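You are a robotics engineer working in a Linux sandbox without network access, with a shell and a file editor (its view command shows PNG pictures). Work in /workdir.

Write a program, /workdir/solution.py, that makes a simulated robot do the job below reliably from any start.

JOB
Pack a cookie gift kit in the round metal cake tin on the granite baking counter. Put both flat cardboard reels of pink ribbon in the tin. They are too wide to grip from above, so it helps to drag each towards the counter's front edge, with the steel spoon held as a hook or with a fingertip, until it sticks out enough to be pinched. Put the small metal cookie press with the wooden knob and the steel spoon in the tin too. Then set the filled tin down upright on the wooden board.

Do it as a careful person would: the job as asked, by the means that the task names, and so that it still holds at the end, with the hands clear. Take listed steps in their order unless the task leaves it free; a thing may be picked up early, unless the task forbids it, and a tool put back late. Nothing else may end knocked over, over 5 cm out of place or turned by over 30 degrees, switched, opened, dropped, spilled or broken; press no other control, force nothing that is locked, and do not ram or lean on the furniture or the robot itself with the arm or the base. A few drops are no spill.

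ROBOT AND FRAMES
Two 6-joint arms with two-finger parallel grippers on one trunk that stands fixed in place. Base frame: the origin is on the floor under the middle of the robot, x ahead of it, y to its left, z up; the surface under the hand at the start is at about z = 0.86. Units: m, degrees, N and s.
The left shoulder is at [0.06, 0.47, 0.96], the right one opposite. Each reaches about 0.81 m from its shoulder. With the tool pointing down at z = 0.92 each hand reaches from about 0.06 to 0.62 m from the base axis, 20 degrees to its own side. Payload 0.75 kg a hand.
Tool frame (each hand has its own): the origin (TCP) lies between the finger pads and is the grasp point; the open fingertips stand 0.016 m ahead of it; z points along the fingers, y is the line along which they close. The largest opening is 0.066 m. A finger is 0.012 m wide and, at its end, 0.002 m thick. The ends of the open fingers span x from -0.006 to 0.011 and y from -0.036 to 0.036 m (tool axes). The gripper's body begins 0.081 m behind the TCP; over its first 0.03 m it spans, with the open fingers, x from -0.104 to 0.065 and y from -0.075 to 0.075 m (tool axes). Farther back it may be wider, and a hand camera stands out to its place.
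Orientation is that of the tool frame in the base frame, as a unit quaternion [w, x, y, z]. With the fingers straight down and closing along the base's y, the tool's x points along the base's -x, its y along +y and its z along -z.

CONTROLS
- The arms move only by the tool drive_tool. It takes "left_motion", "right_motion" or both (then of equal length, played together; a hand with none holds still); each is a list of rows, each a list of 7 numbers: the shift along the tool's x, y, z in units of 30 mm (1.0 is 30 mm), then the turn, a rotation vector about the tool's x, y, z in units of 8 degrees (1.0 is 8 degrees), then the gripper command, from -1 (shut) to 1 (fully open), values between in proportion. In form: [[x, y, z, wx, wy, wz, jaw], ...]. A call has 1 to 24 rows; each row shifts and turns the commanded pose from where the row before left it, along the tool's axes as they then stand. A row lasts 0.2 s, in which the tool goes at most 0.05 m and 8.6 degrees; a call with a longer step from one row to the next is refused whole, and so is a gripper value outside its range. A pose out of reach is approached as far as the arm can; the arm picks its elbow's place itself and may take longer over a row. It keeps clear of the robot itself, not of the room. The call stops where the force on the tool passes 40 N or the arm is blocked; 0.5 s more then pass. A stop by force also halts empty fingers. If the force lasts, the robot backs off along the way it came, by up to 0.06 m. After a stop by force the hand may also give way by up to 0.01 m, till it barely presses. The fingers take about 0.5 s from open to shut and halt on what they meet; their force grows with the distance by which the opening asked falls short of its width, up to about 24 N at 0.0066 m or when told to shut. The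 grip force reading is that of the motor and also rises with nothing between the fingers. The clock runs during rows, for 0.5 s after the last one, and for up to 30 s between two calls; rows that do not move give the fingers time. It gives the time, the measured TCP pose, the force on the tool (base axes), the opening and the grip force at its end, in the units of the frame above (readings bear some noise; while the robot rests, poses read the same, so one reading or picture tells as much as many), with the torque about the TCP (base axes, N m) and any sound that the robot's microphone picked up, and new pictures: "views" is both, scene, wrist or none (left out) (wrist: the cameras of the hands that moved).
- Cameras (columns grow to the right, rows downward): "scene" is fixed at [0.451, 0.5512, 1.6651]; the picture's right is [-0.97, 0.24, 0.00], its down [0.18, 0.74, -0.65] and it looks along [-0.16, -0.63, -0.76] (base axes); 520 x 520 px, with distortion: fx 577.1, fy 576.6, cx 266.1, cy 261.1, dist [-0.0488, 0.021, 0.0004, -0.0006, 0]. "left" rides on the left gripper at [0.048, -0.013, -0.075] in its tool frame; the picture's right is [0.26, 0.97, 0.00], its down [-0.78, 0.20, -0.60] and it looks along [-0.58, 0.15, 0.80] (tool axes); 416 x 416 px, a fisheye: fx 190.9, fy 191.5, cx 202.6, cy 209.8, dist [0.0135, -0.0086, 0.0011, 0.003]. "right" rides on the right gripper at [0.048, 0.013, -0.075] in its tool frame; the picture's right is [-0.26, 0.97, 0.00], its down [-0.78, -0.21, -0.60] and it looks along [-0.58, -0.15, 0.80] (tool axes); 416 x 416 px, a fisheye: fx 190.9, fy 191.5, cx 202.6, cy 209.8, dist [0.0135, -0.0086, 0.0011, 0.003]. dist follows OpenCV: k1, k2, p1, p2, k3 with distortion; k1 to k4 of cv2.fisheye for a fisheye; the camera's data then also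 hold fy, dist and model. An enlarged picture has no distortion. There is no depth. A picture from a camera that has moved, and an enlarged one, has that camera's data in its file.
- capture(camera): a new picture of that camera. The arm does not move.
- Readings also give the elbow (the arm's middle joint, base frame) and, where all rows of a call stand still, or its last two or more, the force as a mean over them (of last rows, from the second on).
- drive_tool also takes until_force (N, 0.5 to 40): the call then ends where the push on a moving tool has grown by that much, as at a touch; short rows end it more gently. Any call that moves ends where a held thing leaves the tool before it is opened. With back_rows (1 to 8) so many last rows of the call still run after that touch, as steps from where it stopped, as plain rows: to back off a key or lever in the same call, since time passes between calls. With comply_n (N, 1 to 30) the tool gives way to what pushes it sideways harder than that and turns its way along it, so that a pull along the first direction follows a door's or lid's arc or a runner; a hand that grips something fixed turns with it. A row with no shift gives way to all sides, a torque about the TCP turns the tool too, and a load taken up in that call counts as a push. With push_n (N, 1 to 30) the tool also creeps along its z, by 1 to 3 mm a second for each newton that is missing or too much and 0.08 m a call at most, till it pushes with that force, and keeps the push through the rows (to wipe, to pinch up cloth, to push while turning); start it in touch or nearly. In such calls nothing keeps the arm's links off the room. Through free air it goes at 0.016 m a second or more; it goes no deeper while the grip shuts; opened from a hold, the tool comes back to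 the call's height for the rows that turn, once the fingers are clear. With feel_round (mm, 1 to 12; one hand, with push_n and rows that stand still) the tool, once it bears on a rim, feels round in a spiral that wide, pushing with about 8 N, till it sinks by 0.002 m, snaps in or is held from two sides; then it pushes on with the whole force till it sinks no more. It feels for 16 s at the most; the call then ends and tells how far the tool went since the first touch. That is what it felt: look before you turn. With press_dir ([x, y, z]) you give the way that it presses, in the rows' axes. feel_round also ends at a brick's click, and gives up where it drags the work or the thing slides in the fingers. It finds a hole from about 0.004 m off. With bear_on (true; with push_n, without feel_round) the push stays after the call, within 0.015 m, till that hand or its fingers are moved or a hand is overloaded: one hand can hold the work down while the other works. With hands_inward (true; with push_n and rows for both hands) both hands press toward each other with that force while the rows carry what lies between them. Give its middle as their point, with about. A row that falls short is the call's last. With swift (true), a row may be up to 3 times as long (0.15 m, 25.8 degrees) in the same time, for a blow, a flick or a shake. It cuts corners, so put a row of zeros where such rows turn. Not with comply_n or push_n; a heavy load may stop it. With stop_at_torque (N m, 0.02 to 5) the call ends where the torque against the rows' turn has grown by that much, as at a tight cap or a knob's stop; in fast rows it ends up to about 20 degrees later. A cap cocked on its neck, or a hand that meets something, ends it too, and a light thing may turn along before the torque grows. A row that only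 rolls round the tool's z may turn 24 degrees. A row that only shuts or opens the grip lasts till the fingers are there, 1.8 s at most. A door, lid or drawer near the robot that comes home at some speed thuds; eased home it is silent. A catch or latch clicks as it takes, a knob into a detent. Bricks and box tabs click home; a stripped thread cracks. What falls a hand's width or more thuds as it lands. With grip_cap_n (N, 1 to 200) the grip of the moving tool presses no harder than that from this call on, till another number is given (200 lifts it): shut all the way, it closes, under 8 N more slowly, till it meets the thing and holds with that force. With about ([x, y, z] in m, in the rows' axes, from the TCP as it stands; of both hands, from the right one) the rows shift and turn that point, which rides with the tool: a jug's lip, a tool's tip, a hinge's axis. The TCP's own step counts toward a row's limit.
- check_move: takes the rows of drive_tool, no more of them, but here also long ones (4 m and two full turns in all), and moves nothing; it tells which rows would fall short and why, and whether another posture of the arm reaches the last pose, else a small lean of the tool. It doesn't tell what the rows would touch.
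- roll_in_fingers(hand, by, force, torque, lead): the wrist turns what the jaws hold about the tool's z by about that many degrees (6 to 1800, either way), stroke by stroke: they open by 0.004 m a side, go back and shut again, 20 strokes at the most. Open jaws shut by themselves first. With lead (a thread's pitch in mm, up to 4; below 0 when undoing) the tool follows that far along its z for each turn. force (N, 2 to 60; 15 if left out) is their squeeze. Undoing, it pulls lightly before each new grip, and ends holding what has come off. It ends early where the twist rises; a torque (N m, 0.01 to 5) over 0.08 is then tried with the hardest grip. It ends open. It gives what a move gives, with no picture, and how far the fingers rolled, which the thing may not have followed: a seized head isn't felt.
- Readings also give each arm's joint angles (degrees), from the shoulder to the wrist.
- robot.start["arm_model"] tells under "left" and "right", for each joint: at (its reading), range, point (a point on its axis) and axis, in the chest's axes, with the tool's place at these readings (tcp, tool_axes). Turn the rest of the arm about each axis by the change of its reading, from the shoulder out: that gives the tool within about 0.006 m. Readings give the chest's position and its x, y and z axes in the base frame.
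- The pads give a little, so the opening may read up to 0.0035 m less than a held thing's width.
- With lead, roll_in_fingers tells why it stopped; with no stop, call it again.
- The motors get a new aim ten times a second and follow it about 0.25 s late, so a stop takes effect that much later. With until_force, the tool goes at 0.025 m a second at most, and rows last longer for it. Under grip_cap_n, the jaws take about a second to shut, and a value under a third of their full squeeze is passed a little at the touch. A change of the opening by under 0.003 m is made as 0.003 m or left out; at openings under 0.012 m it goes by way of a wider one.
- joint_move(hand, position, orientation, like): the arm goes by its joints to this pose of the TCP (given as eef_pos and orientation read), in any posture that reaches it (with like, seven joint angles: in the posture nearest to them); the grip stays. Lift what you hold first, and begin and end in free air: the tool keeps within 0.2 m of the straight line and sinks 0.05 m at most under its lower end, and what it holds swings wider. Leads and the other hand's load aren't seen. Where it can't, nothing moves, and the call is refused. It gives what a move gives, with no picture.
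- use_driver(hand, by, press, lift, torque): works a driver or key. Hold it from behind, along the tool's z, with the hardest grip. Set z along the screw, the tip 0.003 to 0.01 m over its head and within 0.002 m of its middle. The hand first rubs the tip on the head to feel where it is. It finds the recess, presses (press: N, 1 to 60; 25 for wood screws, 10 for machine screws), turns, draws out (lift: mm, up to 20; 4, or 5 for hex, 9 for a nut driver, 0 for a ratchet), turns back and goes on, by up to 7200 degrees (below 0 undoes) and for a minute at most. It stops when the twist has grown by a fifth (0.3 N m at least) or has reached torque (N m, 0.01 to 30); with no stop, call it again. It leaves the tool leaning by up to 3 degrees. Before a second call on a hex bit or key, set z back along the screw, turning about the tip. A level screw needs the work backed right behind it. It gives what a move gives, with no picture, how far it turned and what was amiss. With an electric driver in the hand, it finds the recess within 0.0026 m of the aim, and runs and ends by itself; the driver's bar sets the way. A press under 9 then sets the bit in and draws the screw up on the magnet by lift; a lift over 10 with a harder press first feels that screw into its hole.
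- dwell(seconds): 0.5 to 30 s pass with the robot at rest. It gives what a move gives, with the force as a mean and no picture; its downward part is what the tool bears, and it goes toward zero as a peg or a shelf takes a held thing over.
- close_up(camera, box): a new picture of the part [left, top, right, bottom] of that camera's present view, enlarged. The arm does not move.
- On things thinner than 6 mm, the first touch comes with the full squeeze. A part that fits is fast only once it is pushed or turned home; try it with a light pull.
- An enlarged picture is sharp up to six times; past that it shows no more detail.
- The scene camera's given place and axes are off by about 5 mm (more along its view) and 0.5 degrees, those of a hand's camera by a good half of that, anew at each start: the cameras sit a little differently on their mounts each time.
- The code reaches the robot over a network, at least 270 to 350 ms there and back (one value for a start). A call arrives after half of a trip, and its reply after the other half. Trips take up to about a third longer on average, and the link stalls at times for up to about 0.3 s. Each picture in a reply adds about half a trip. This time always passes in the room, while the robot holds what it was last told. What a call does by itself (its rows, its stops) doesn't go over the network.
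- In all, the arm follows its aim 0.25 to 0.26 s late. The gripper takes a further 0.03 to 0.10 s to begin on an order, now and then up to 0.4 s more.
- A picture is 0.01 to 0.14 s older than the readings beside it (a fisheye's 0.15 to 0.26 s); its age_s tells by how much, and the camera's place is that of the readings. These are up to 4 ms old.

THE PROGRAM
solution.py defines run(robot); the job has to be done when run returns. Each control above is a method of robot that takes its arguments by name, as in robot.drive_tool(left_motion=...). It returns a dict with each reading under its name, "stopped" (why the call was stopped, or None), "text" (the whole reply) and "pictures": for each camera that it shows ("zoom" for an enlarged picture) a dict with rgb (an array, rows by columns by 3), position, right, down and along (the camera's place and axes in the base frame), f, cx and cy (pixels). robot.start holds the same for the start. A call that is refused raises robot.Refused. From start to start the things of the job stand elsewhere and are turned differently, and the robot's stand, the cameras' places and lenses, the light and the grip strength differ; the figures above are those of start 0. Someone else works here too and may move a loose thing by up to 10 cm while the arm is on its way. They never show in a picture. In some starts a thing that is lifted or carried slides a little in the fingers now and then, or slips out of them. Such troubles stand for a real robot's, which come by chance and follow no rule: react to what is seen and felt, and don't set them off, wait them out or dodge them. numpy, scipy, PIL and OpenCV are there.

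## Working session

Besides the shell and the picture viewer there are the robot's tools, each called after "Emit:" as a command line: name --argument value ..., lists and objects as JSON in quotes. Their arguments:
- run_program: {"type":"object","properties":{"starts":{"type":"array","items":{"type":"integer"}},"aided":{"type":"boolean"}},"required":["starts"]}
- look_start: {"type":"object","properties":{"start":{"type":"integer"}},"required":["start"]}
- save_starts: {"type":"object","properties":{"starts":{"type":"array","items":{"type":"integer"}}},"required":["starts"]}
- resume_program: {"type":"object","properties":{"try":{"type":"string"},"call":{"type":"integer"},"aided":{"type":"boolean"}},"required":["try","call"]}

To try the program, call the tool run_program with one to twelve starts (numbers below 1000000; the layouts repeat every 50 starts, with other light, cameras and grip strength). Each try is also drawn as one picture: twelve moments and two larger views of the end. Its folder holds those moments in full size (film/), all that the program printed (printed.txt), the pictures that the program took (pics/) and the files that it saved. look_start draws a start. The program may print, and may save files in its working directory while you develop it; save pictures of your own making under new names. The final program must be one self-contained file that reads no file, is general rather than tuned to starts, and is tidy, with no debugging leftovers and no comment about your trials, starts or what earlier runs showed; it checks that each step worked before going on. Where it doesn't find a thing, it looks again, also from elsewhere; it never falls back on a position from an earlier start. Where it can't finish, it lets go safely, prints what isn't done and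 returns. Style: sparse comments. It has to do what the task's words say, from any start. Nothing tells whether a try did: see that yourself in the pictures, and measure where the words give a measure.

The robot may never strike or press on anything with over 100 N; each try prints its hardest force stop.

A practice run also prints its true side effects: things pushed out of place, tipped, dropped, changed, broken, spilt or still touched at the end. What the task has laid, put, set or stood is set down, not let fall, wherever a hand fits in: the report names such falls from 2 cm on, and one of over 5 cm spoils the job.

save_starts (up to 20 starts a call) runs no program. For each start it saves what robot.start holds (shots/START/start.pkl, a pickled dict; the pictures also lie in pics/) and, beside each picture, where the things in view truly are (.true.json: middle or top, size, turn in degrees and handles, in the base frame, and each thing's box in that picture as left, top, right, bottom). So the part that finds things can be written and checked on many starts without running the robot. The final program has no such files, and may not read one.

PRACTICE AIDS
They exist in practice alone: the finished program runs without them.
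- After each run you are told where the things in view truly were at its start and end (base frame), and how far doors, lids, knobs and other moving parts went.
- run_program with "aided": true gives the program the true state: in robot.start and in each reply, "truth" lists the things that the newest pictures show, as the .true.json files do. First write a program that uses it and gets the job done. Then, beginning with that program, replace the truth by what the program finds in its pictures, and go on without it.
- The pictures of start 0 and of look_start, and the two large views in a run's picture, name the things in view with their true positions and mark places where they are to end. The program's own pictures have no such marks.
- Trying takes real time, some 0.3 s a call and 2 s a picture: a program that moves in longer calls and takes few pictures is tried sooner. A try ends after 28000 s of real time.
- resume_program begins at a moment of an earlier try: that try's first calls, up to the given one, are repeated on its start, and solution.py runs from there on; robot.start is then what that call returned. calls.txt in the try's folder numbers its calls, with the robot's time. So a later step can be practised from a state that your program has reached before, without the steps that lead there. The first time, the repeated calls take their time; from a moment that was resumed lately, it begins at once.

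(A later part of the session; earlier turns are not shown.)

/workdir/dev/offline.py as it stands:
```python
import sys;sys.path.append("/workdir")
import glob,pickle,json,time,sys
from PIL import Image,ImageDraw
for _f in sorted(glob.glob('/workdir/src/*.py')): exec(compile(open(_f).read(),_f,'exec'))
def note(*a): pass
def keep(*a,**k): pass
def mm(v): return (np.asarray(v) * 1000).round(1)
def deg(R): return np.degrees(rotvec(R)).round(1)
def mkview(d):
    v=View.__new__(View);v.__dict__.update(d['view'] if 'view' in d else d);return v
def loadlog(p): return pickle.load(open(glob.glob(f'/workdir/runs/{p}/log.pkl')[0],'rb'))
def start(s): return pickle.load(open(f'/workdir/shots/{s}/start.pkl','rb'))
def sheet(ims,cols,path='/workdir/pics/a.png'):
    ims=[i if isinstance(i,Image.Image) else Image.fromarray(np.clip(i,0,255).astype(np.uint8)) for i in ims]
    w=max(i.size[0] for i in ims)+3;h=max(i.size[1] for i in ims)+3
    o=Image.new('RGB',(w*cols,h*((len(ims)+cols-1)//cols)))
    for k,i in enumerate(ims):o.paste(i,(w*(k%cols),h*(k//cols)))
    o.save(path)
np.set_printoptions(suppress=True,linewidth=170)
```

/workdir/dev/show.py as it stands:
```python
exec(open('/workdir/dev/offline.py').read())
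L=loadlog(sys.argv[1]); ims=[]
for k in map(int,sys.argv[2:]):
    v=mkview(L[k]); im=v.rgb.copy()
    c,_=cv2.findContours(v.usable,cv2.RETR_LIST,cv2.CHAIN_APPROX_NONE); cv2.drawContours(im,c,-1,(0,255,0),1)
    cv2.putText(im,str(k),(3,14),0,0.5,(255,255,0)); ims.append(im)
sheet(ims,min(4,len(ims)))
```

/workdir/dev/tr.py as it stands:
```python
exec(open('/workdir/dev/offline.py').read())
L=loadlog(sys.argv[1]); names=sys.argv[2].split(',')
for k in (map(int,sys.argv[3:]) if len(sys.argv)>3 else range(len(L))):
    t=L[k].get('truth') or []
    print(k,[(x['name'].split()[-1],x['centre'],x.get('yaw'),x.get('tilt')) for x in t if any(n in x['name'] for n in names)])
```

Emit:
run_program --starts '[0,1,2,3]' --aided true

```text
start 0: the program crashed; ended at 293 s after 141 calls; force stops 0; side effects: none; picture: runs/010_start0/film.png
truly, at the start (base frame, m): ribbon reel middle [0.353, -0.025, 0.871], turned 112.0 degrees; round cake tin middle [0.516, -0.17, 0.89], turned -97.0 degrees; ribbon reel middle [0.334, -0.157, 0.871], turned -60.0 degrees; star cookie press middle [0.443, 0.02, 0.88], turned 90.0 degrees; table spoon middle [0.35, 0.07, 0.863], turned -180.0 degrees; wooden spice board middle [0.5, 0.16, 0.866], turned -180.0 degrees; dish of apricot glaze middle [0.42, -0.37, 0.873], turned 90.0 degrees; stand mixer bowl middle [0.54, 0.331, 0.954], turned -90.0 degrees; stand mixer tilt head middle [0.597, 0.35, 1.15], turned to -0.0 degrees (shut 0.0, open 55.0)
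truly, at the end (base frame, m): ribbon reel middle [0.464, -0.16, 0.874], turned -165.0 degrees; round cake tin middle [0.509, -0.164, 0.89], turned -98.0 degrees; ribbon reel middle [0.529, -0.199, 0.874], turned -78.0 degrees; star cookie press middle [0.533, -0.123, 0.883], turned 107.0 degrees; table spoon middle [0.35, 0.07, 0.863], turned -180.0 degrees; wooden spice board middle [0.5, 0.16, 0.866], turned -180.0 degrees; dish of apricot glaze middle [0.42, -0.37, 0.873], turned 90.0 degrees
truly, parts that move: stand mixer tilt head turns from 0 (shut) to 55 (open) degrees: -0 at the start, -0 to -0 on the way, -0 at the end; baking counter first drawer slides from 0 (shut) to 380 (open) mm: 0 at the start, 0 to 0 on the way, 0 at the end; stand mixer speed dial turns from 0 (shut) to 120 (open) degrees: 0 at the start, 0 to 0 on the way, 0 at the end; kitchen scale tare button slides from 0 (shut) to 2 (open) mm: -0 at the start, -0 to -0 on the way, -0 at the end; stand mixer whisk turns from 0 (shut) to 360 (open) degrees: 0 at the start, 0 to 0 on the way, 0 at the end; icing turntable plate turns from 0 (shut) to 360 (open) degrees: 0 at the start, 0 to 0 on the way, 0 at the end; baking counter second drawer slides from 0 (shut) to 380 (open) mm: 0 at the start, 0 to 0 on the way, 0 at the end
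Not done: the spoon in the tin; the tin on the board
Traceback (most recent call last):
  File "solution.py", line 1791, in run
    job.work()
    ~~~~~~~~^^
  File "solution.py", line 1773, in work
    step()
    ~~~~^^
  File "solution.py", line 1593, in pack_spoon
    obstacles = self.obstacles(spoon, *[self.board] * self.on_board(spoon.xy), counter=False)
                                       ~~~~~~~~~~~~~^~~~~~~~~~~~~~~~~~~~~~~~~
TypeError: can't multiply sequence by non-int of type 'numpy.bool'

start 1: the program ran to its end; ended at 565 s after 235 calls; force stops 0; side effects: star mould is still touched; picture: runs/010_start1/film.png
truly, at the start (base frame, m): ribbon reel middle [0.282, -0.033, 0.871], turned 61.0 degrees; round cake tin middle [0.48, -0.08, 0.89], turned 90.0 degrees; ribbon reel middle [0.271, -0.209, 0.871], turned -168.0 degrees; star cookie press middle [0.446, 0.069, 0.88], turned -173.0 degrees; table spoon middle [0.3, 0.12, 0.863], turned 180.0 degrees; wooden spice board middle [0.45, 0.21, 0.866], turned -180.0 degrees; dish of apricot glaze middle [0.37, -0.32, 0.873], turned 90.0 degrees; stand mixer bowl middle [0.49, 0.38, 0.954], turned -90.0 degrees; stand mixer whisk middle [0.49, 0.4, 0.947], turned to 0.0 degrees (shut 0.0, open 360.0); stand mixer tilt head middle [0.548, 0.4, 1.15], turned to -0.0 degrees (shut 0.0, open 55.0); baking counter second drawer middle [0.408, -0.21, 0.716], slid to 0.0 (shut 0.0, open 0.38); pastry brush middle [0.37, -0.45, 0.866], turned 180.0 degrees; plain layer gateau middle [0.65, -0.28, 0.978], turned 90.0 degrees; stand mixer speed dial middle [0.64, 0.344, 1.01], turned to 0.0 degrees (shut 0.0, open 120.0); icing turntable plate middle [0.65, -0.28, 0.946],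 turned to 0.0 degrees (shut 0.0, open 360.0)
truly, at the end (base frame, m): ribbon reel middle [0.522, -0.062, 0.874], turned -157.0 degrees; round cake tin middle [0.481, -0.079, 0.89], turned 90.0 degrees; ribbon reel middle [0.45, -0.048, 0.874], turned -58.0 degrees; star cookie press middle [0.1, -0.273, 1.116], turned 105.0 degrees; table spoon middle [0.3, 0.12, 0.863], turned 180.0 degrees; wooden spice board middle [0.45, 0.21, 0.866], turned -180.0 degrees; dish of apricot glaze middle [0.37, -0.32, 0.873], turned 90.0 degrees; pastry brush middle [0.37, -0.45, 0.866], turned 180.0 degrees; stand mixer bowl middle [0.49, 0.38, 0.954], turned -90.0 degrees; stand mixer whisk middle [0.49, 0.4, 0.947], turned to 0.0 degrees (shut 0.0, open 360.0); cookie dough round middle [0.322, -0.569, 0.867], turned -88.0 degrees
truly, parts that move: stand mixer whisk turns from 0 (shut) to 360 (open) degrees: 0 at the start, 0 to 0 on the way, 0 at the end; stand mixer tilt head turns from 0 (shut) to 55 (open) degrees: -0 at the start, -0 to -0 on the way, -0 at the end; baking counter second drawer slides from 0 (shut) to 380 (open) mm: 0 at the start, 0 to 0 on the way, 0 at the end; stand mixer speed dial turns from 0 (shut) to 120 (open) degrees: 0 at the start, 0 to 0 on the way, 0 at the end; icing turntable plate turns from 0 (shut) to 360 (open) degrees: 0 at the start, 0 to 0 on the way, 0 at the end; baking counter first drawer slides from 0 (shut) to 380 (open) mm: 0 at the start, 0 to 0 on the way, 0 at the end; kitchen scale tare button slides from 0 (shut) to 2 (open) mm: -0 at the start, -0 to -0 on the way, -0 at the end; tart shell iron lid turns from 0 (shut) to 100 (open) degrees: -0 at the start, -0 to -0 on the way, -0 at the end
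the tin keeps moving
the right arm stopped: stopped in row 24 (right hand): the force on the tool changed by as much as was asked; the commanded pose now lies on the row's line, as far along as the tool got
the right arm stopped: stopped in row 3 (right hand): the force on the tool changed by as much as was asked; the commanded pose now lies on the row's line, as far along as the tool got
the right arm stopped: stopped in row 3 (right hand): the force on the tool changed by as much as was asked; the commanded pose now lies on the row's line, as far along as the tool got
no room for a fingertip on the reel
the right arm stopped: stopped in row 22 (right hand): the force on the tool changed by as much as was asked; the commanded pose now lies on the row's line, as far along as the tool got
the right arm stopped: stopped in row 3 (right hand): the force on the tool changed by as much as was asked; the commanded pose now lies on the row's line, as far along as the tool got
the right arm stopped: stopped in row 3 (right hand): the force on the tool changed by as much as was asked; the commanded pose now lies on the row's line, as far along as the tool got
no room for a fingertip on the reel
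the right arm stopped: stopped in row 22 (right hand): the force on the tool changed by as much as was asked; the commanded pose now lies on the row's line, as far along as the tool got
the right arm stopped: stopped in row 3 (right hand): the force on the tool changed by as much as was asked; the commanded pose now lies on the row's line, as far along as the tool got
the right arm stopped: stopped in row 3 (right hand): the force on the tool changed by as much as was asked; the commanded pose now lies on the row's line, as far along as the tool got
the right arm stopped: stopped in row 3 (right hand): the force on the tool changed by as much as was asked; the commanded pose now lies on the row's line, as far along as the tool got
the right arm stopped: stopped in row 3 (right hand): the force on the tool changed by as much as was asked; the commanded pose now lies on the row's line, as far along as the tool got
the right arm stopped: stopped in row 3 (right hand): the force on the tool changed by as much as was asked; the commanded pose now lies on the row's line, as far along as the tool got
Not done: both reels in the tin; the press in the tin; the spoon in the tin; the tin on the board

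start 2: the program crashed; ended at 383 s after 198 calls; force stops 0; side effects: none; picture: runs/010_start2/film.png
truly, at the start (base frame, m): ribbon reel middle [0.347, -0.082, 0.871], turned 128.0 degrees; round cake tin middle [0.53, -0.13, 0.89], turned 90.0 degrees; ribbon reel middle [0.31, -0.257, 0.871], turned 142.0 degrees; star cookie press middle [0.458, 0.023, 0.88], turned 167.0 degrees; table spoon middle [0.314, 0.133, 0.863], turned 112.0 degrees; wooden spice board middle [0.5, 0.16, 0.866], turned -180.0 degrees; dish of apricot glaze middle [0.42, -0.37, 0.873], turned 90.0 degrees; stand mixer bowl middle [0.54, 0.331, 0.954], turned -90.0 degrees; stand mixer whisk middle [0.54, 0.35, 0.947], turned to 0.0 degrees (shut 0.0, open 360.0); pastry brush middle [0.42, -0.5, 0.866], turned -180.0 degrees; stand mixer tilt head middle [0.597, 0.35, 1.15], turned to -0.0 degrees (shut 0.0, open 55.0); baking counter second drawer middle [0.458, -0.26, 0.716], slid to 0.0 (shut 0.0, open 0.38); plain layer gateau middle [0.7, -0.33, 0.978], turned 90.0 degrees; kitchen scale tare button middle [0.654, -0.025, 0.879], slid to -0.0 (shut 0.0, open 0.002); icing turntable plate middle [0.7, -0.33, 0.946], turned to 0.0 degrees (shut 0.0, open 360.0)
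truly, at the end (base frame, m): ribbon reel middle [0.589, -0.126, 0.874], turned 128.0 degrees; round cake tin middle [0.545, -0.132, 0.89], turned 91.0 degrees; ribbon reel middle [0.522, -0.094, 0.874], turned 161.0 degrees; star cookie press middle [0.536, -0.166, 0.883], turned 82.0 degrees; table spoon middle [0.314, 0.133, 0.863], turned 112.0 degrees; wooden spice board middle [0.5, 0.16, 0.866], turned -180.0 degrees; dish of apricot glaze middle [0.42, -0.37, 0.873], turned 90.0 degrees; pastry brush middle [0.42, -0.5, 0.866], turned -180.0 degrees
truly, parts that move: stand mixer whisk turns from 0 (shut) to 360 (open) degrees: 0 at the start, 0 to 0 on the way, 0 at the end; stand mixer tilt head turns from 0 (shut) to 55 (open) degrees: -0 at the start, -0 to -0 on the way, -0 at the end; baking counter second drawer slides from 0 (shut) to 380 (open) mm: 0 at the start, 0 to 0 on the way, 0 at the end; kitchen scale tare button slides from 0 (shut) to 2 (open) mm: -0 at the start, -0 to -0 on the way, -0 at the end; icing turntable plate turns from 0 (shut) to 360 (open) degrees: 0 at the start, 0 to 0 on the way, 0 at the end; baking counter first drawer slides from 0 (shut) to 380 (open) mm: 0 at the start, 0 to 0 on the way, 0 at the end; stand mixer speed dial turns from 0 (shut) to 120 (open) degrees: 0 at the start, 0 to 0 on the way, 0 at the end; tart shell iron lid turns from 0 (shut) to 100 (open) degrees: -0 at the start, -0 to -0 on the way, -0 at the end
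no clear way for the right arm
Not done: the spoon in the tin; the tin on the board
Traceback (most recent call last):
  File "solution.py", line 1791, in run
    job.work()
    ~~~~~~~~^^
  File "solution.py", line 1773, in work
    step()
    ~~~~^^
  File "solution.py", line 1593, in pack_spoon
    obstacles = self.obstacles(spoon, *[self.board] * self.on_board(spoon.xy), counter=False)
                                       ~~~~~~~~~~~~~^~~~~~~~~~~~~~~~~~~~~~~~~
TypeError: can't multiply sequence by non-int of type 'numpy.bool'

start 3: the program ran to its end; ended at 330 s after 151 calls; force stops 0; side effects: ribbon on the floor; picture: runs/010_start3/film.png
truly, at the start (base frame, m): ribbon reel middle [0.301, -0.07, 0.871], turned 59.0 degrees; round cake tin middle [0.48, -0.18, 0.89], turned 90.0 degrees; ribbon reel middle [0.262, -0.304, 0.871], turned 62.0 degrees; star cookie press middle [0.393, -0.03, 0.88], turned 90.0 degrees; table spoon middle [0.3, 0.02, 0.863], turned 180.0 degrees; wooden spice board middle [0.45, 0.11, 0.866], turned -180.0 degrees; dish of apricot glaze middle [0.37, -0.42, 0.873], turned 90.0 degrees; stand mixer bowl middle [0.49, 0.28, 0.954], turned -90.0 degrees; stand mixer tilt head middle [0.548, 0.3, 1.15], turned to -0.0 degrees (shut 0.0, open 55.0); plain layer gateau middle [0.65, -0.38, 0.978], turned 90.0 degrees; pastry brush middle [0.37, -0.55, 0.866], turned 180.0 degrees; icing turntable plate middle [0.65, -0.38, 0.946], turned to 0.0 degrees (shut 0.0, open 360.0); kitchen scale tare button middle [0.604, -0.075, 0.879], slid to -0.0 (shut 0.0, open 0.002); baking counter second drawer middle [0.408, -0.31, 0.716], slid to 0.0 (shut 0.0, open 0.38); stand mixer speed dial middle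 [0.64, 0.244, 1.01], turned to 0.0 degrees (shut 0.0, open 120.0); icing turntable middle [0.65, -0.38, 0.9], turned -90.0 degrees
truly, at the end (base frame, m): ribbon reel middle [0.189, 0.425, 0.034], turned -102.0 degrees; round cake tin middle [0.48, -0.18, 0.89], turned 90.0 degrees; ribbon reel middle [0.489, -0.162, 0.874], turned 83.0 degrees; star cookie press middle [0.393, -0.03, 0.88], turned 90.0 degrees; table spoon middle [0.3, 0.02, 0.863], turned 180.0 degrees; wooden spice board middle [0.45, 0.11, 0.866], turned -180.0 degrees; dish of apricot glaze middle [0.37, -0.42, 0.873], turned 90.0 degrees; stand mixer whisk middle [0.49, 0.3, 0.947], turned to 0.0 degrees (shut 0.0, open 360.0); stand mixer bowl middle [0.49, 0.28, 0.954], turned -90.0 degrees; stand mixer tilt head middle [0.548, 0.3, 1.15], turned to -0.0 degrees (shut 0.0, open 55.0)
truly, parts that move: stand mixer tilt head turns from 0 (shut) to 55 (open) degrees: -0 at the start, -0 to -0 on the way, -0 at the end; icing turntable plate turns from 0 (shut) to 360 (open) degrees: 0 at the start, 0 to 0 on the way, 0 at the end; kitchen scale tare button slides from 0 (shut) to 2 (open) mm: -0 at the start, -0 to -0 on the way, -0 at the end; baking counter second drawer slides from 0 (shut) to 380 (open) mm: 0 at the start, 0 to 0 on the way, 0 at the end; stand mixer speed dial turns from 0 (shut) to 120 (open) degrees: 0 at the start, 0 to 0 on the way, 0 at the end; stand mixer whisk turns from 0 (shut) to 360 (open) degrees: 0 at the start, 0 to 0 on the way, 0 at the end; baking counter first drawer slides from 0 (shut) to 380 (open) mm: 0 at the start, 0 to 0 on the way, 0 at the end
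the press has moved
the press has moved
no room in the tin
no room for a fingertip on the reel
no room for a fingertip on the reel
Not done: both reels in the tin; the press in the tin; the spoon in the tin; the tin on the board
```

```bash
cd /workdir && cat > dev/n.sh <<'EOF'
#!/bin/sh
# usage: n.sh RUN [from] [to] : notes without routine moves
grep -n "" /workdir/runs/$1/notes.txt | sed -n "${2:-1},${3:-9999}p" | grep -v " move \| jaws " | sed 's/np.float64//g; s/np.int64//g; s/array//g; s/ hidden.*//; s/  */ /g' | cut -c1-${W:-210}
EOF
chmod +x dev/n.sh; dev/n.sh 010_start3 18 | head -75
```

```text
18:edge (np.float32(1.2197678), poly1d([-0.014, 0.212]))
19:survey [-0.014 0.212] [('tin', ([ 0.4712, -0.1695]), 0.25, 0), ('board', ([0.4375, 0.117 ]), 1.5, 0), ('press', ([ 0.3798, -0.0203]), (0.24), 0), ('spoon', ([0.2805, 0.0265]), 1.74, -178), ('reel', ([ 0.2924
20:right camera [ 45.9 13.5 -72.4] 1.1263146
21:left camera [ 46.6 -11.8 -68.5] 1.1601562
22:===== both reels in the tin
23:slide 0.028729142857142814 [[ 0.2569 -0.2949]
24: [ 0.2281 -0.2949]] -0.004729142857142821
26:right look 7 159 pos [ 0.2688 -0.2958 0.9628] surprise [-1.1 -0.2 1.6] [ 0. 0. -0.]
27: seen reel [ 0.2559 -0.2949] 0 0.65 gone 0.9
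35:right look 8 147 pos [ 0.2465 -0.297 0.962 ] surprise [ 0.3 0.3 -0.1] [-0. -0. 0.1]
36: seen reel [ 0.2318 -0.2946] 0 0.62 gone 1.7
37:===== both reels in the tin
38:slide 0.0036252499999999965 [[ 0.2318 -0.2946]
39: [ 0.2281 -0.2946]] 0.020374749999999997
41:right look 9 195 pos [ 0.1637 -0.2946 0.9483] surprise [ 0. -1.9 -0.1] [-0.6 0.4 0.2]
42: seen reel [ 0.2306 -0.2951] 0 0.24 gone 1.3
43: seen reel [ 0.29 -0.0658] 0 0.02 gone 4.6
49:right look 10 180 pos [ 0.2063 -0.2918 0.9351] surprise [-0.1 -0.6 0.7] [ 0.3 0. -0. ]
50:held [ 2.8 0. 36.9]
51:lay ((3), 25.30253726019298, 10) 0.012121481715583221
53:right look 11 126 pos [ 0.4786 -0.1453 1.0142] surprise [-1.2 -0.2 -1.2] [-0.2 0. -0.1]
55:right look 12 75 pos [ 0.4715 -0.1392 1.0192] surprise [-0.7 -1.5 -0.1] [ 0.5 -0. -0.1]
57:right look 13 131 pos [ 0.4373 -0.1632 1.0871] surprise [1.1 1.8 0. ] [-0.4 0. -0. ]
58: seen tin [ 0.4714 -0.1693] 0 0.14 gone 0.3
60:right look 14 152 pos [ 0.4774 -0.147 1.0155] surprise [-0.4 -0.3 0.1] [-0.2 0. 0.1]
61:held [ 3.9 0. 35.9]
72:right look 15 109 pos [ 0.4668 -0.1251 1.0207] surprise [-0.7 -1.5 -0.5] [ 0.4 0.1 -0. ]
73: seen tin [ 0.4711 -0.1695] 0 0.24 gone 0.2
74: seen reel [ 0.2936 -0.0625] 0 0.14 gone 1.4
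75: seen reel [ 0.4804 -0.1517] 0 0.47 gone 3.2
76: seen press [ 0.3813 -0.0226] 0 0.14 gone 2.7
78:right look 16 148 pos [ 0.4813 -0.152 0.9554] surprise [1. 0.8 1.2] [-0.2 -0.3 0. ]
79: seen tin [ 0.4714 -0.1694] 0 0.27 gone 0.3
80: seen reel [ 0.4796 -0.1516] 0 0.69 gone 0.8
81: seen press [ 0.4581 -0.085 ] 0 0.17 gone 98.9
82:MOVED the press has moved
83:===== both reels in the tin
84:slide 0.06751778333333336 [[ 0.2924 -0.0618]
85: [ 0.2249 -0.0618]] -0.043517783333333365
87:right look 17 169 pos [ 0.3063 -0.063 0.9592] surprise [ 1.3 0.3 -0.1] [-0. -0. -0.]
88: seen reel [ 0.2919 -0.0617] 0 0.64 gone 0.5
89: seen reel [ 0.4788 -0.151 ] 0 0.11 gone 0.9
90: seen press [ 0.378 -0.0213] 0 0.24 gone 102.3
91:MOVED the press has moved
92:===== both reels in the tin
93:slide 0.06703620000000002 [[ 0.2919 -0.0617]
94: [ 0.2249 -0.0617]] -0.043036200000000024
96:right look 18 174 pos [ 0.3053 -0.0611 0.9598] surprise [-0.2 -0.1 -0.3] [-0.1 0.1 0.1]
97: seen reel [ 0.2919 -0.0617] 0 0.64 gone 0.0
98: seen reel [ 0.4785 -0.151 ] 0 0.11 gone 1.2
99: seen press [ 0.3782 -0.0213] 0 0.24 gone 0.3
106:right look 19 128 pos [ 0.2451 -0.0587 0.9581] surprise [ 0.7 -0.1 0.3] [ 0. -0. 0.]
107: seen tin [ 0.4755 -0.175 ] 0 0.02 gone 7.0
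108: seen reel [ 0.4791 -0.1516] 0 0.06 gone 0.5
109: seen reel [ 0.2311 -0.0608] 0 0.62 gone 0.7
110: seen press [ 0.3783 -0.0212] 0 0.13 gone 0.1
111:===== both reels in the tin
112:slide 0.006274499999999961 [[ 0.2311 -0.0608]
113: [ 0.2249 -0.0608]] 0.017725500000000033
115:right look 20 128 pos [ 0.2456 -0.0596 0.9579] surprise [-0.1 0.1 -0.1] [-0.1 0. -0.1]
116: seen tin [ 0.4749 -0.1751] 0 0.02 gone 6.7
117: seen reel [ 0.2311 -0.0607] 0 0.62 gone 0.1
118: seen reel [ 0.4786 -0.1514] 0 0.06 gone 1.0
119: seen press [ 0.3776 -0.0215] 0 0.13 gone 0.7
126:right look 21 128 pos [ 0.2404 -0.0576 0.9579] surprise [-0. 0.1 0.2] [-0. -0.1 0.1]
127: seen tin [ 0.4781 -0.1762] 0 0.02 gone 9.5
128: seen reel [ 0.2279 -0.0597] 0 0.61 gone 0.5
129: seen reel [ 0.4785 -0.1508] 0 0.05 gone 1.3
130: seen press [ 0.3782 -0.0211] 0 0.12 gone 0.2
131:===== both reels in the tin
132:slide 0.003081333333333325 [[ 0.2279 -0.0597]
133: [ 0.2248 -0.0597]] 0.02091866666666667
135:right look 22 166 pos [ 0.1572 -0.0576 0.9434] surprise [-0.9 -0.2 -0.2] [-0.2 0.3 0.1]
136: seen reel [ 0.227 -0.0601] 0 0.23 gone 1.0
142:right look 23 212 pos [ 0.2025 -0.0557 0.9298] surprise [ 0.2 -0.3 -0.3] [-0.1 -0.1 -0.1]
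```

```bash
cd /workdir && dev/n.sh 010_start3 143 | grep -v "seen" | head -40; python3 dev/tr.py 010_start3 reel 23 24 25 26 27 28 29 30; python3 dev/show.py 010_start3 11 12 14 16 23 24 25 26
```

```text
143:held [ 3.3 0. 36.3]
144:lay None None
145:TROUBLE no room in the tin
154:left look 24 138 pos [0.4207 0.0601 1.0599] surprise [-1. 0.4 -0.3] [-0.1 -0.4 0. ]
156:left look 25 165 pos [0.3299 0.069 1.0801] surprise [ 1.3 -0.2 0.5] [0.1 0.4 0.1]
159:right look 26 181 pos [ 0.3647 -0.3018 1.0766] surprise [ 0.2 1.9 -0.3] [ 0.3 -0.2 0. ]
161:right look 27 161 pos [ 0.4692 -0.1825 1.0581] surprise [-1.1 -0.8 0.2] [-0. 0. 0.]
163:right look 28 155 pos [ 0.3419 -0.0763 1.079 ] surprise [ 0.6 -0.3 -0.2] [0. 0.1 0. ]
164:survey [-0.014 0.212] [('tin', ([ 0.4712, -0.1694]), 0.26, 0), ('board', ([0.4355, 0.117 ]), 1.5, 0), ('press', ([ 0.3801, -0.0203]), (0.24), 0), ('spoon', ([0.2922, 0.0277]), 1.72, -178), ('reel', ([ 0.478
167:left look 29 122 pos [0.2711 0.2657 1.03 ] surprise [-0.7 -2.4 -0.1] [ 0.1 0.1 -0. ]
169:left look 30 141 pos [0.5166 0.0296 1.0166] surprise [-1.7 1.1 -0.3] [-0.1 -0.4 -0. ]
171:left look 31 161 pos [0.2737 0.0276 1.0052] surprise [2.7 0.3 0.6] [ 0. 0.4 -0. ]
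174:right look 32 132 pos [ 0.4215 -0.04 1.0128] surprise [-0.8 -0.5 0.2] [ 0.1 -0. -0.2]
176:right look 33 120 pos [ 0.5481 -0.1191 1.0377] surprise [-0.6 -0.6 0.1] [-0.1 -0. 0.2]
178:right look 34 140 pos [ 0.2847 -0.1998 1.0163] surprise [ 2.1 1.7 -0.1] [-0.1 -0. -0.1]
179:survey [-0.014 0.212] [('tin', ([ 0.4712, -0.1694]), 0.26, 0), ('board', ([0.4355, 0.117 ]), 1.5, 0), ('press', ([ 0.3801, -0.0212]), (0.4), 0), ('spoon', ([0.2922, 0.0277]), 1.72, -178), ('reel', ([ 0.4797
180:===== both reels in the tin
181:slide 0.9855077062829521 [[ 0.5012 0.0851]
182: [ 0.2248 -0.0549]] -0.2543954999999999
183:TROUBLE no room for a fingertip on the reel
188:left look 35 150 pos [0.4219 0.0611 1.0499] surprise [-1.6 -0.2 -0.6] [-0.1 -0.3 -0.2]
190:left look 36 167 pos [0.3304 0.0714 1.0841] surprise [1.1 0.3 0.6] [-0. 0.3 0.1]
193:right look 37 172 pos [ 0.3654 -0.2974 1.0768] surprise [-0.3 0.6 -0.3] [-0. -0.1 0. ]
195:right look 38 162 pos [ 0.4691 -0.1811 1.0589] surprise [-0.9 -0.7 0.2] [ 0.1 0.1 -0. ]
197:right look 39 151 pos [ 0.3415 -0.0798 1.0809] surprise [ 0.7 -0.4 -0.3] [-0.1 -0.1 0. ]
198:survey [-0.014 0.212] [('tin', ([ 0.4711, -0.1692]), 0.26, 0), ('board', ([0.4365, 0.118 ]), 1.51, 0), ('press', ([ 0.38 , -0.0204]), (0.25), 0), ('spoon', ([0.2922, 0.0277]), 1.65, -178), ('reel', ([ 0.478
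201:left look 40 119 pos [0.2714 0.2681 1.0265] surprise [-0.4 -1.8 -0.1] [0.2 0. 0. ]
203:left look 41 141 pos [0.5154 0.029 1.0153] surprise [-1.7 1. -0.2] [-0.1 -0.3 0. ]
205:left look 42 161 pos [0.2745 0.0298 1.0087] surprise [2.4 0.7 0.6] [-0. 0.4 -0.1]
208:right look 43 136 pos [ 0.4174 -0.0389 1.0126] surprise [-0.8 -0.6 0.5] [-0. 0.1 -0.1]
210:right look 44 113 pos [ 0.5499 -0.1202 1.0345] surprise [-0.8 -0.7 0.1] [0.2 0. 0.1]
212:right look 45 143 pos [ 0.2854 -0.1986 1.0146] surprise [2.3 1.6 0.2] [-0.2 -0.1 0. ]
213:survey [-0.014 0.212] [('tin', ([ 0.4711, -0.1692]), 0.26, 0), ('board', ([0.4365, 0.118 ]), 1.51, 0), ('press', ([ 0.38 , -0.0213]), (0.39), 0), ('spoon', ([0.2857, 0.0286]), 1.76, 179), ('reel', ([ 0.4798
214:===== both reels in the tin
215:slide 0.9860693420940778 [[ 0.5012 0.0851]
216: [ 0.2248 -0.0549]] -0.2543646739130434
217:TROUBLE no room for a fingertip on the reel
23 [('reel', [0.241, -0.068, 0.919], 59.0, 20), ('reel', [0.489, -0.162, 0.874], 83.0, 0)]
24 [('reel', [0.189, 0.425, 0.034], -102.0, 90), ('reel', [0.489, -0.162, 0.874], 83.0, 0)]
25 [('reel', [0.189, 0.425, 0.034], -102.0, 90), ('reel', [0.489, -0.162, 0.874], 83.0, 0)]
26 [('reel', [0.189, 0.425, 0.034], -102.0, 90), ('reel', [0.489, -0.162, 0.874], 83.0, 0)]
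27 [('reel', [0.189, 0.425, 0.034], -102.0, 90), ('reel', [0.489, -0.162, 0.874], 83.0, 0)]
28 [('reel', [0.189, 0.425, 0.034], -102.0, 90), ('reel', [0.489, -0.162, 0.874], 83.0, 0)]
29 [('reel', [0.189, 0.425, 0.034], -102.0, 90), ('reel', [0.489, -0.162, 0.874], 83.0, 0)]
30 [('reel', [0.189, 0.425, 0.034], -102.0, 90), ('reel', [0.489, -0.162, 0.874], 83.0, 0)]
```

View /workdir/pics/a.png

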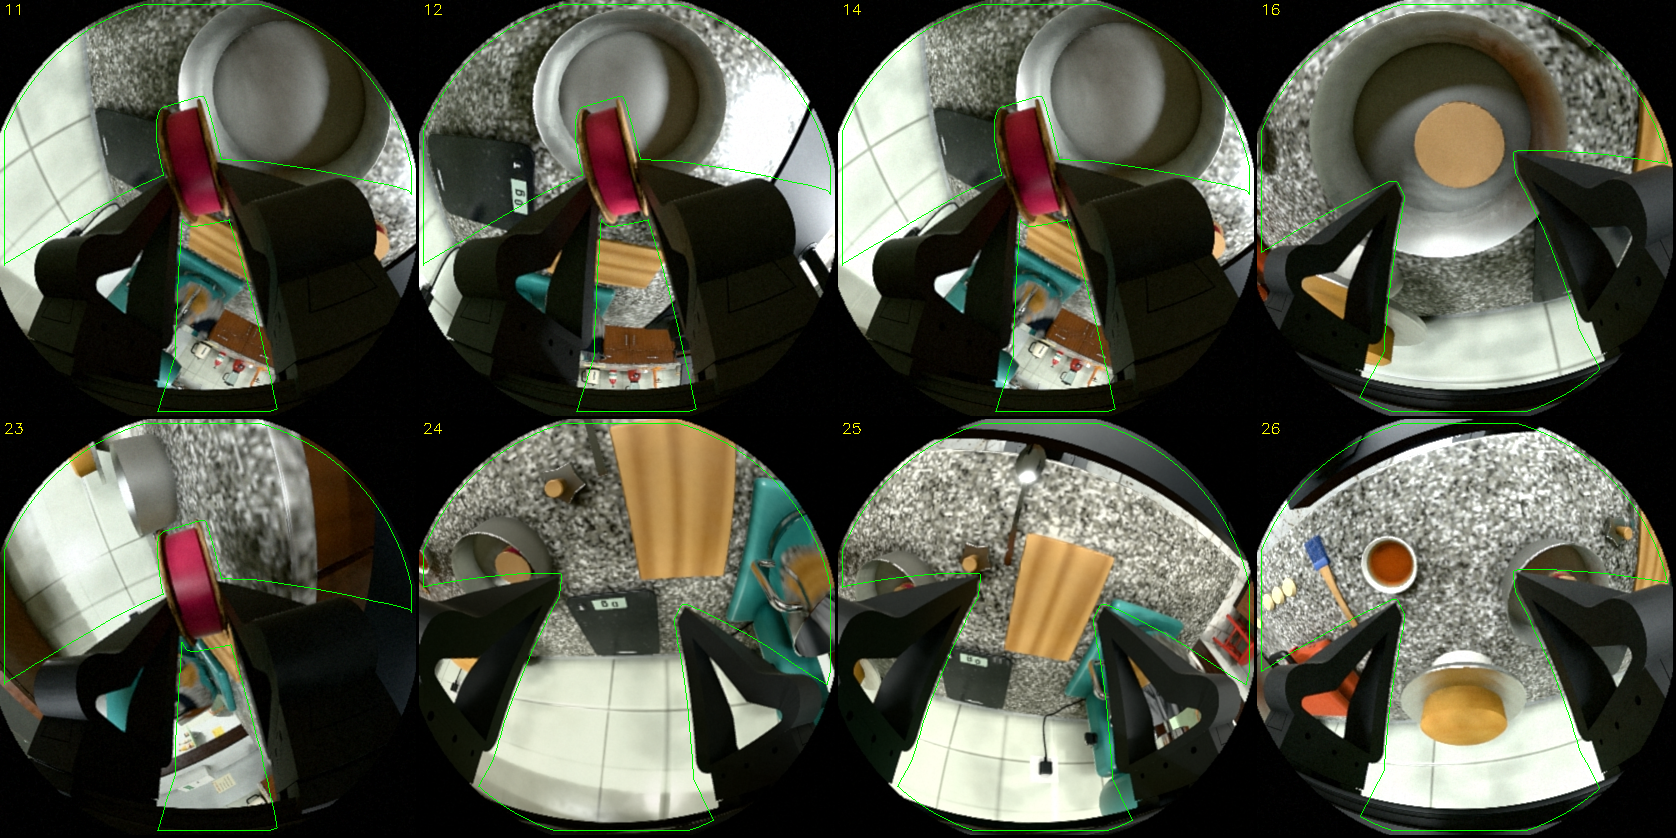

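```bash
cd /workdir && W=170 dev/n.sh 010_start1 18 | awk '/press in the tin/{f=1} f' | head -60; echo; grep -n "TROUBLE\|=====" runs/010_start2/notes.txt
```

```text
184:===== the press in the tin
185:press down left 0 8.0 None None
186:press down left 10 8.0 None None
187:press down left 18 8.0 None None
188:press down right 26 8.0 ((([ 0.47865, -0.1197 ]), (0.007255502770948767)), -59.70543741022091) 8.2
189:press right 26
191:right look 29 110 pos [0.4421 0.0417 0.9425] surprise [ 1. -1.2 -1.1] [0.2 0.1 0.2]
192: seen press [0.4437 0.0676] 0 0.32 gone 1.3
199:right look 30 135 pos [0.4451 0.0665 0.9213] surprise [ 0.1 -0.1 0.3] [-0.1 -0. 0.1]
200:press down right 26 8.0 ((([ 0.47865, -0.1197 ]), (0.007255502770948767)), -59.70543741022091) 8.2
202:right look 31 141 pos [ 0.4782 -0.1176 0.9736] surprise [0.2 0.3 0.2] [ 0.3 -0.3 -0.4]
203: seen reel [ 0.5201 -0.0604] 0 0.39 gone 1.4
205:right look 32 104 pos [ 0.4655 -0.1094 1.0105] surprise [ 1.2 -0.6 0.7] [-0. 0. 0.1]
206: seen tin [ 0.3771 -0.0963] 0 0.05 gone 103.7
207: seen reel [ 0.4479 -0.0461] 0 0.22 gone 45.7
209:right look 33 99 pos [ 0.3631 -0.1279 1.0179] surprise [-0.7 -0.2 0.1] [-0. -0.1 0. ]
210: seen tin [ 0.4808 -0.0767] 0 0.12 gone 105.6
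211: seen reel [ 0.4482 -0.0461] 0 0.27 gone 0.8
212: seen reel [ 0.5205 -0.0595] 0 0.17 gone 45.4
213:press down right 26 8.0 ((([ 0.48084659, -0.12072917]), (0.006937819013601569)), -59.86240441827978) 8.1
215:right look 34 140 pos [ 0.4799 -0.1179 0.9727] surprise [-0.5 0.9 -0.9] [-0. 0. -0.1]
216: seen reel [ 0.5201 -0.0604] 0 0.39 gone 1.0
218:right look 35 98 pos [ 0.4686 -0.1118 1.0099] surprise [ 1. -0.6 1.1] [-0.1 0. 0. ]
219: seen tin [ 0.379 -0.0973] 0 0.05 gone 103.9
220: seen reel [ 0.4478 -0.0462] 0 0.21 gone 45.6
222:right look 36 104 pos [ 0.3635 -0.1298 1.0202] surprise [-0.8 -0.3 -0.3] [ 0.1 -0. 0.1]
223: seen tin [ 0.4808 -0.0768] 0 0.12 gone 103.9
224: seen reel [ 0.4482 -0.0461] 0 0.27 gone 0.1
225: seen reel [ 0.5205 -0.0596] 0 0.18 gone 44.6
226:press down right 26 8.0 ((([ 0.4808375, -0.1208125]), (0.006989481312088756)), -59.866211279226334) 8.2
228:right look 37 142 pos [ 0.4793 -0.1164 0.9747] surprise [-0.1 0.9 -0.3] [ 0.1 -0. -0.1]
229: seen reel [ 0.4481 -0.0461] 0 0.37 gone 0.1
230: seen reel [ 0.5201 -0.0603] 0 0.38 gone 0.8
232:right look 38 96 pos [ 0.4691 -0.1121 1.0107] surprise [ 0.8 -0.7 0.5] [-0. 0.1 -0. ]
233: seen tin [ 0.3781 -0.0972] 0 0.05 gone 104.8
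234: seen reel [ 0.4478 -0.0461] 0 0.23 gone 46.0
236:right look 39 96 pos [ 0.3637 -0.1305 1.0151] surprise [-0.8 -0.2 -0.3] [ 0.1 -0.1 0. ]
237: seen tin [ 0.4802 -0.0772] 0 0.11 gone 104.0
238: seen reel [ 0.5204 -0.0596] 0 0.18 gone 44.7
239:press down right 26 8.0 ((([ 0.48016667, -0.12116667]), (0.007547097533183146)), -59.85233364245593) 8.4
241:right look 40 145 pos [ 0.4791 -0.1188 0.9764] surprise [-0.2 1.1 -0.4] [-0.1 0.1 -0.1]
242: seen reel [ 0.5202 -0.0604] 0 0.38 gone 0.8
244:right look 41 119 pos [ 0.4675 -0.1112 1.0086] surprise [ 0.8 -0.7 1. ] [-0. -0.1 -0. ]
245: seen tin [ 0.3792 -0.0964] 0 0.06 gone 102.8
246: seen reel [ 0.4482 -0.0464] 0 0.22 gone 44.1
248:right look 42 100 pos [ 0.3665 -0.1279 1.0189] surprise [-0.6 -0.4 -0.7] [ 0.1 -0. 0. ]
249: seen tin [ 0.4806 -0.0771] 0 0.12 gone 103.2
250: seen reel [ 0.4484 -0.0461] 0 0.27 gone 0.7
251: seen reel [ 0.5203 -0.0596] 0 0.18 gone 43.8
252:TROUBLE the tin keeps moving
253:right STOPPED stopped in row 24 (right hand): the force on the tool changed by as much as was asked; the commanded pose now lies on the row's line, as far along as th
255:right STOPPED stopped in row 3 (right hand): the force on the tool changed by as much as was asked; the commanded pose now lies on the row's line, as far along as the
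257:right STOPPED stopped in row 3 (right hand): the force on the tool changed by as much as was asked; the commanded pose now lies on the row's line, as far along as the
262:left look 43 183 pos [0.3007 0.1504 1.0803] surprise [0.2 0.4 0.2] [0. 0. 0.2]
264:left look 44 158 pos [0.4225 0.0594 1.0565] surprise [-0.2 0. -0.8] [-0.3 -0.2 0. ]
266:left look 45 169 pos [0.3317 0.0696 1.0813] surprise [ 0.4 -0.1 0.9] [ 0.3 0.3 -0.2]
269:right look 46 153 pos [ 0.3581 -0.303 1.0792] surprise [-1.7 0.2 -0.4] [-0.1 0.2 0.1]
271:right look 47 168 pos [ 0.474 -0.182 1.0564] surprise [-0.2 -0. 0.4] [-0.1 0.1 0.1]
273:right look 48 156 pos [ 0.3422 -0.0743 1.079 ] surprise [ 1.1 0.8 -0.1] [ 0.1 0.1 -0.1]
274:survey [0.002 0.219] [('tin', ([ 0.4801, -0.0735]), 0.11, 0), ('board', ([0.446 , 0.2125]), 1.55, 0), ('spoon', ([0.2929, 0.1264]), 1.75, 178), ('reel', ([ 0.52 , -0.

22:===== both reels in the tin
40:===== both reels in the tin
104:===== both reels in the tin
119:===== both reels in the tin
134:TROUBLE no clear way for the right arm
156:===== both reels in the tin
171:===== both reels in the tin
187:===== both reels in the tin
241:===== the press in the tin
283:===== the spoon in the tin
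```

```bash
cd /workdir && sed -n 119,136p runs/010_start2/notes.txt | cut -c1-150; python3 dev/show.py 010_start1 29 30 31 32 33 47
```

```text
===== both reels in the tin
slide 0.0048400000000000665 [[ 0.286  -0.08  ]
 [ 0.2812 -0.08  ]] 0.019159999999999955
right move [ 0.2136 -0.077   0.9475] err [ 2.  -2.6 -1.7] [0.1 0.4 0.2] F [1.4 2.6 5.2] w 0.0655 0.0
right look 21 166 pos [ 0.2138 -0.0814  0.9442] surprise [-1.6 -1.6 -1.6] [ 0.2 -0.5 -0.6] hidden [-1.5  6.1  3.3] [-0.7 -1.5  0.3]
  seen reel [ 0.2851 -0.08  ] 0 0.2 gone 0.9
right jaws 0.064 w 0.0655 0.1 pos [ 0.2137 -0.0817  0.9438] F [0.8 1.1 4.2]
right move [ 0.2319 -0.077   0.8943] err [ 1.5 -0.6  1.3] [-0.7 -0.4 -0.2] F [-1.  -3.7  4.3] w 0.0655 0.1
right move [ 0.2319 -0.077   0.8943] err [ 0.6  0.4 -1. ] [-0.4 -0.1  0. ] F [ 0.8 -1.6  4.8] w 0.0655 0.1
right move [ 0.2593 -0.077   0.8821] err [-1.1  0.2 -0.2] [ 0.3  0.  -0. ] F [-0.8  0.6  5.3] w 0.0655 0.0
right jaws 0 w 0.0258 27.8 pos [ 0.2566 -0.0751  0.8806] F [-5.9  6.3  4.2]
right move [ 0.2593 -0.077   0.9321] err [-2.1  1.8 -2. ] [0.5 0.3 0.1] F [ 1.6 -1.6 -9.6] w 0.021 28.2
right look 22 160 pos [ 0.2581 -0.075   0.9309] surprise [ 0.7 -0.  -0. ] [ 0.  -0.1 -0. ] hidden [-1.2  6.1  3. ] [-0.8 -1.5  0.3]
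held [ 4.3  0.  40.6]
lay (np.int64(96), -49.66519891316826, 30) -5.771624843048384e-05
TROUBLE no clear way for the right arm
right move [ 0.2593 -0.077   0.9221] err [-1.   0.9 -0.1] [ 0.7  0.1 -0.2] F [-1.8  4.4  5.8] w 0.021 28.5
right move [ 0.2593 -0.077   0.8821] err [ 0.6  3.6 13.2] [ 0.7 -1.3  1. ] F [-5.1  3.1 16.4] w 0.0211 27.9
```

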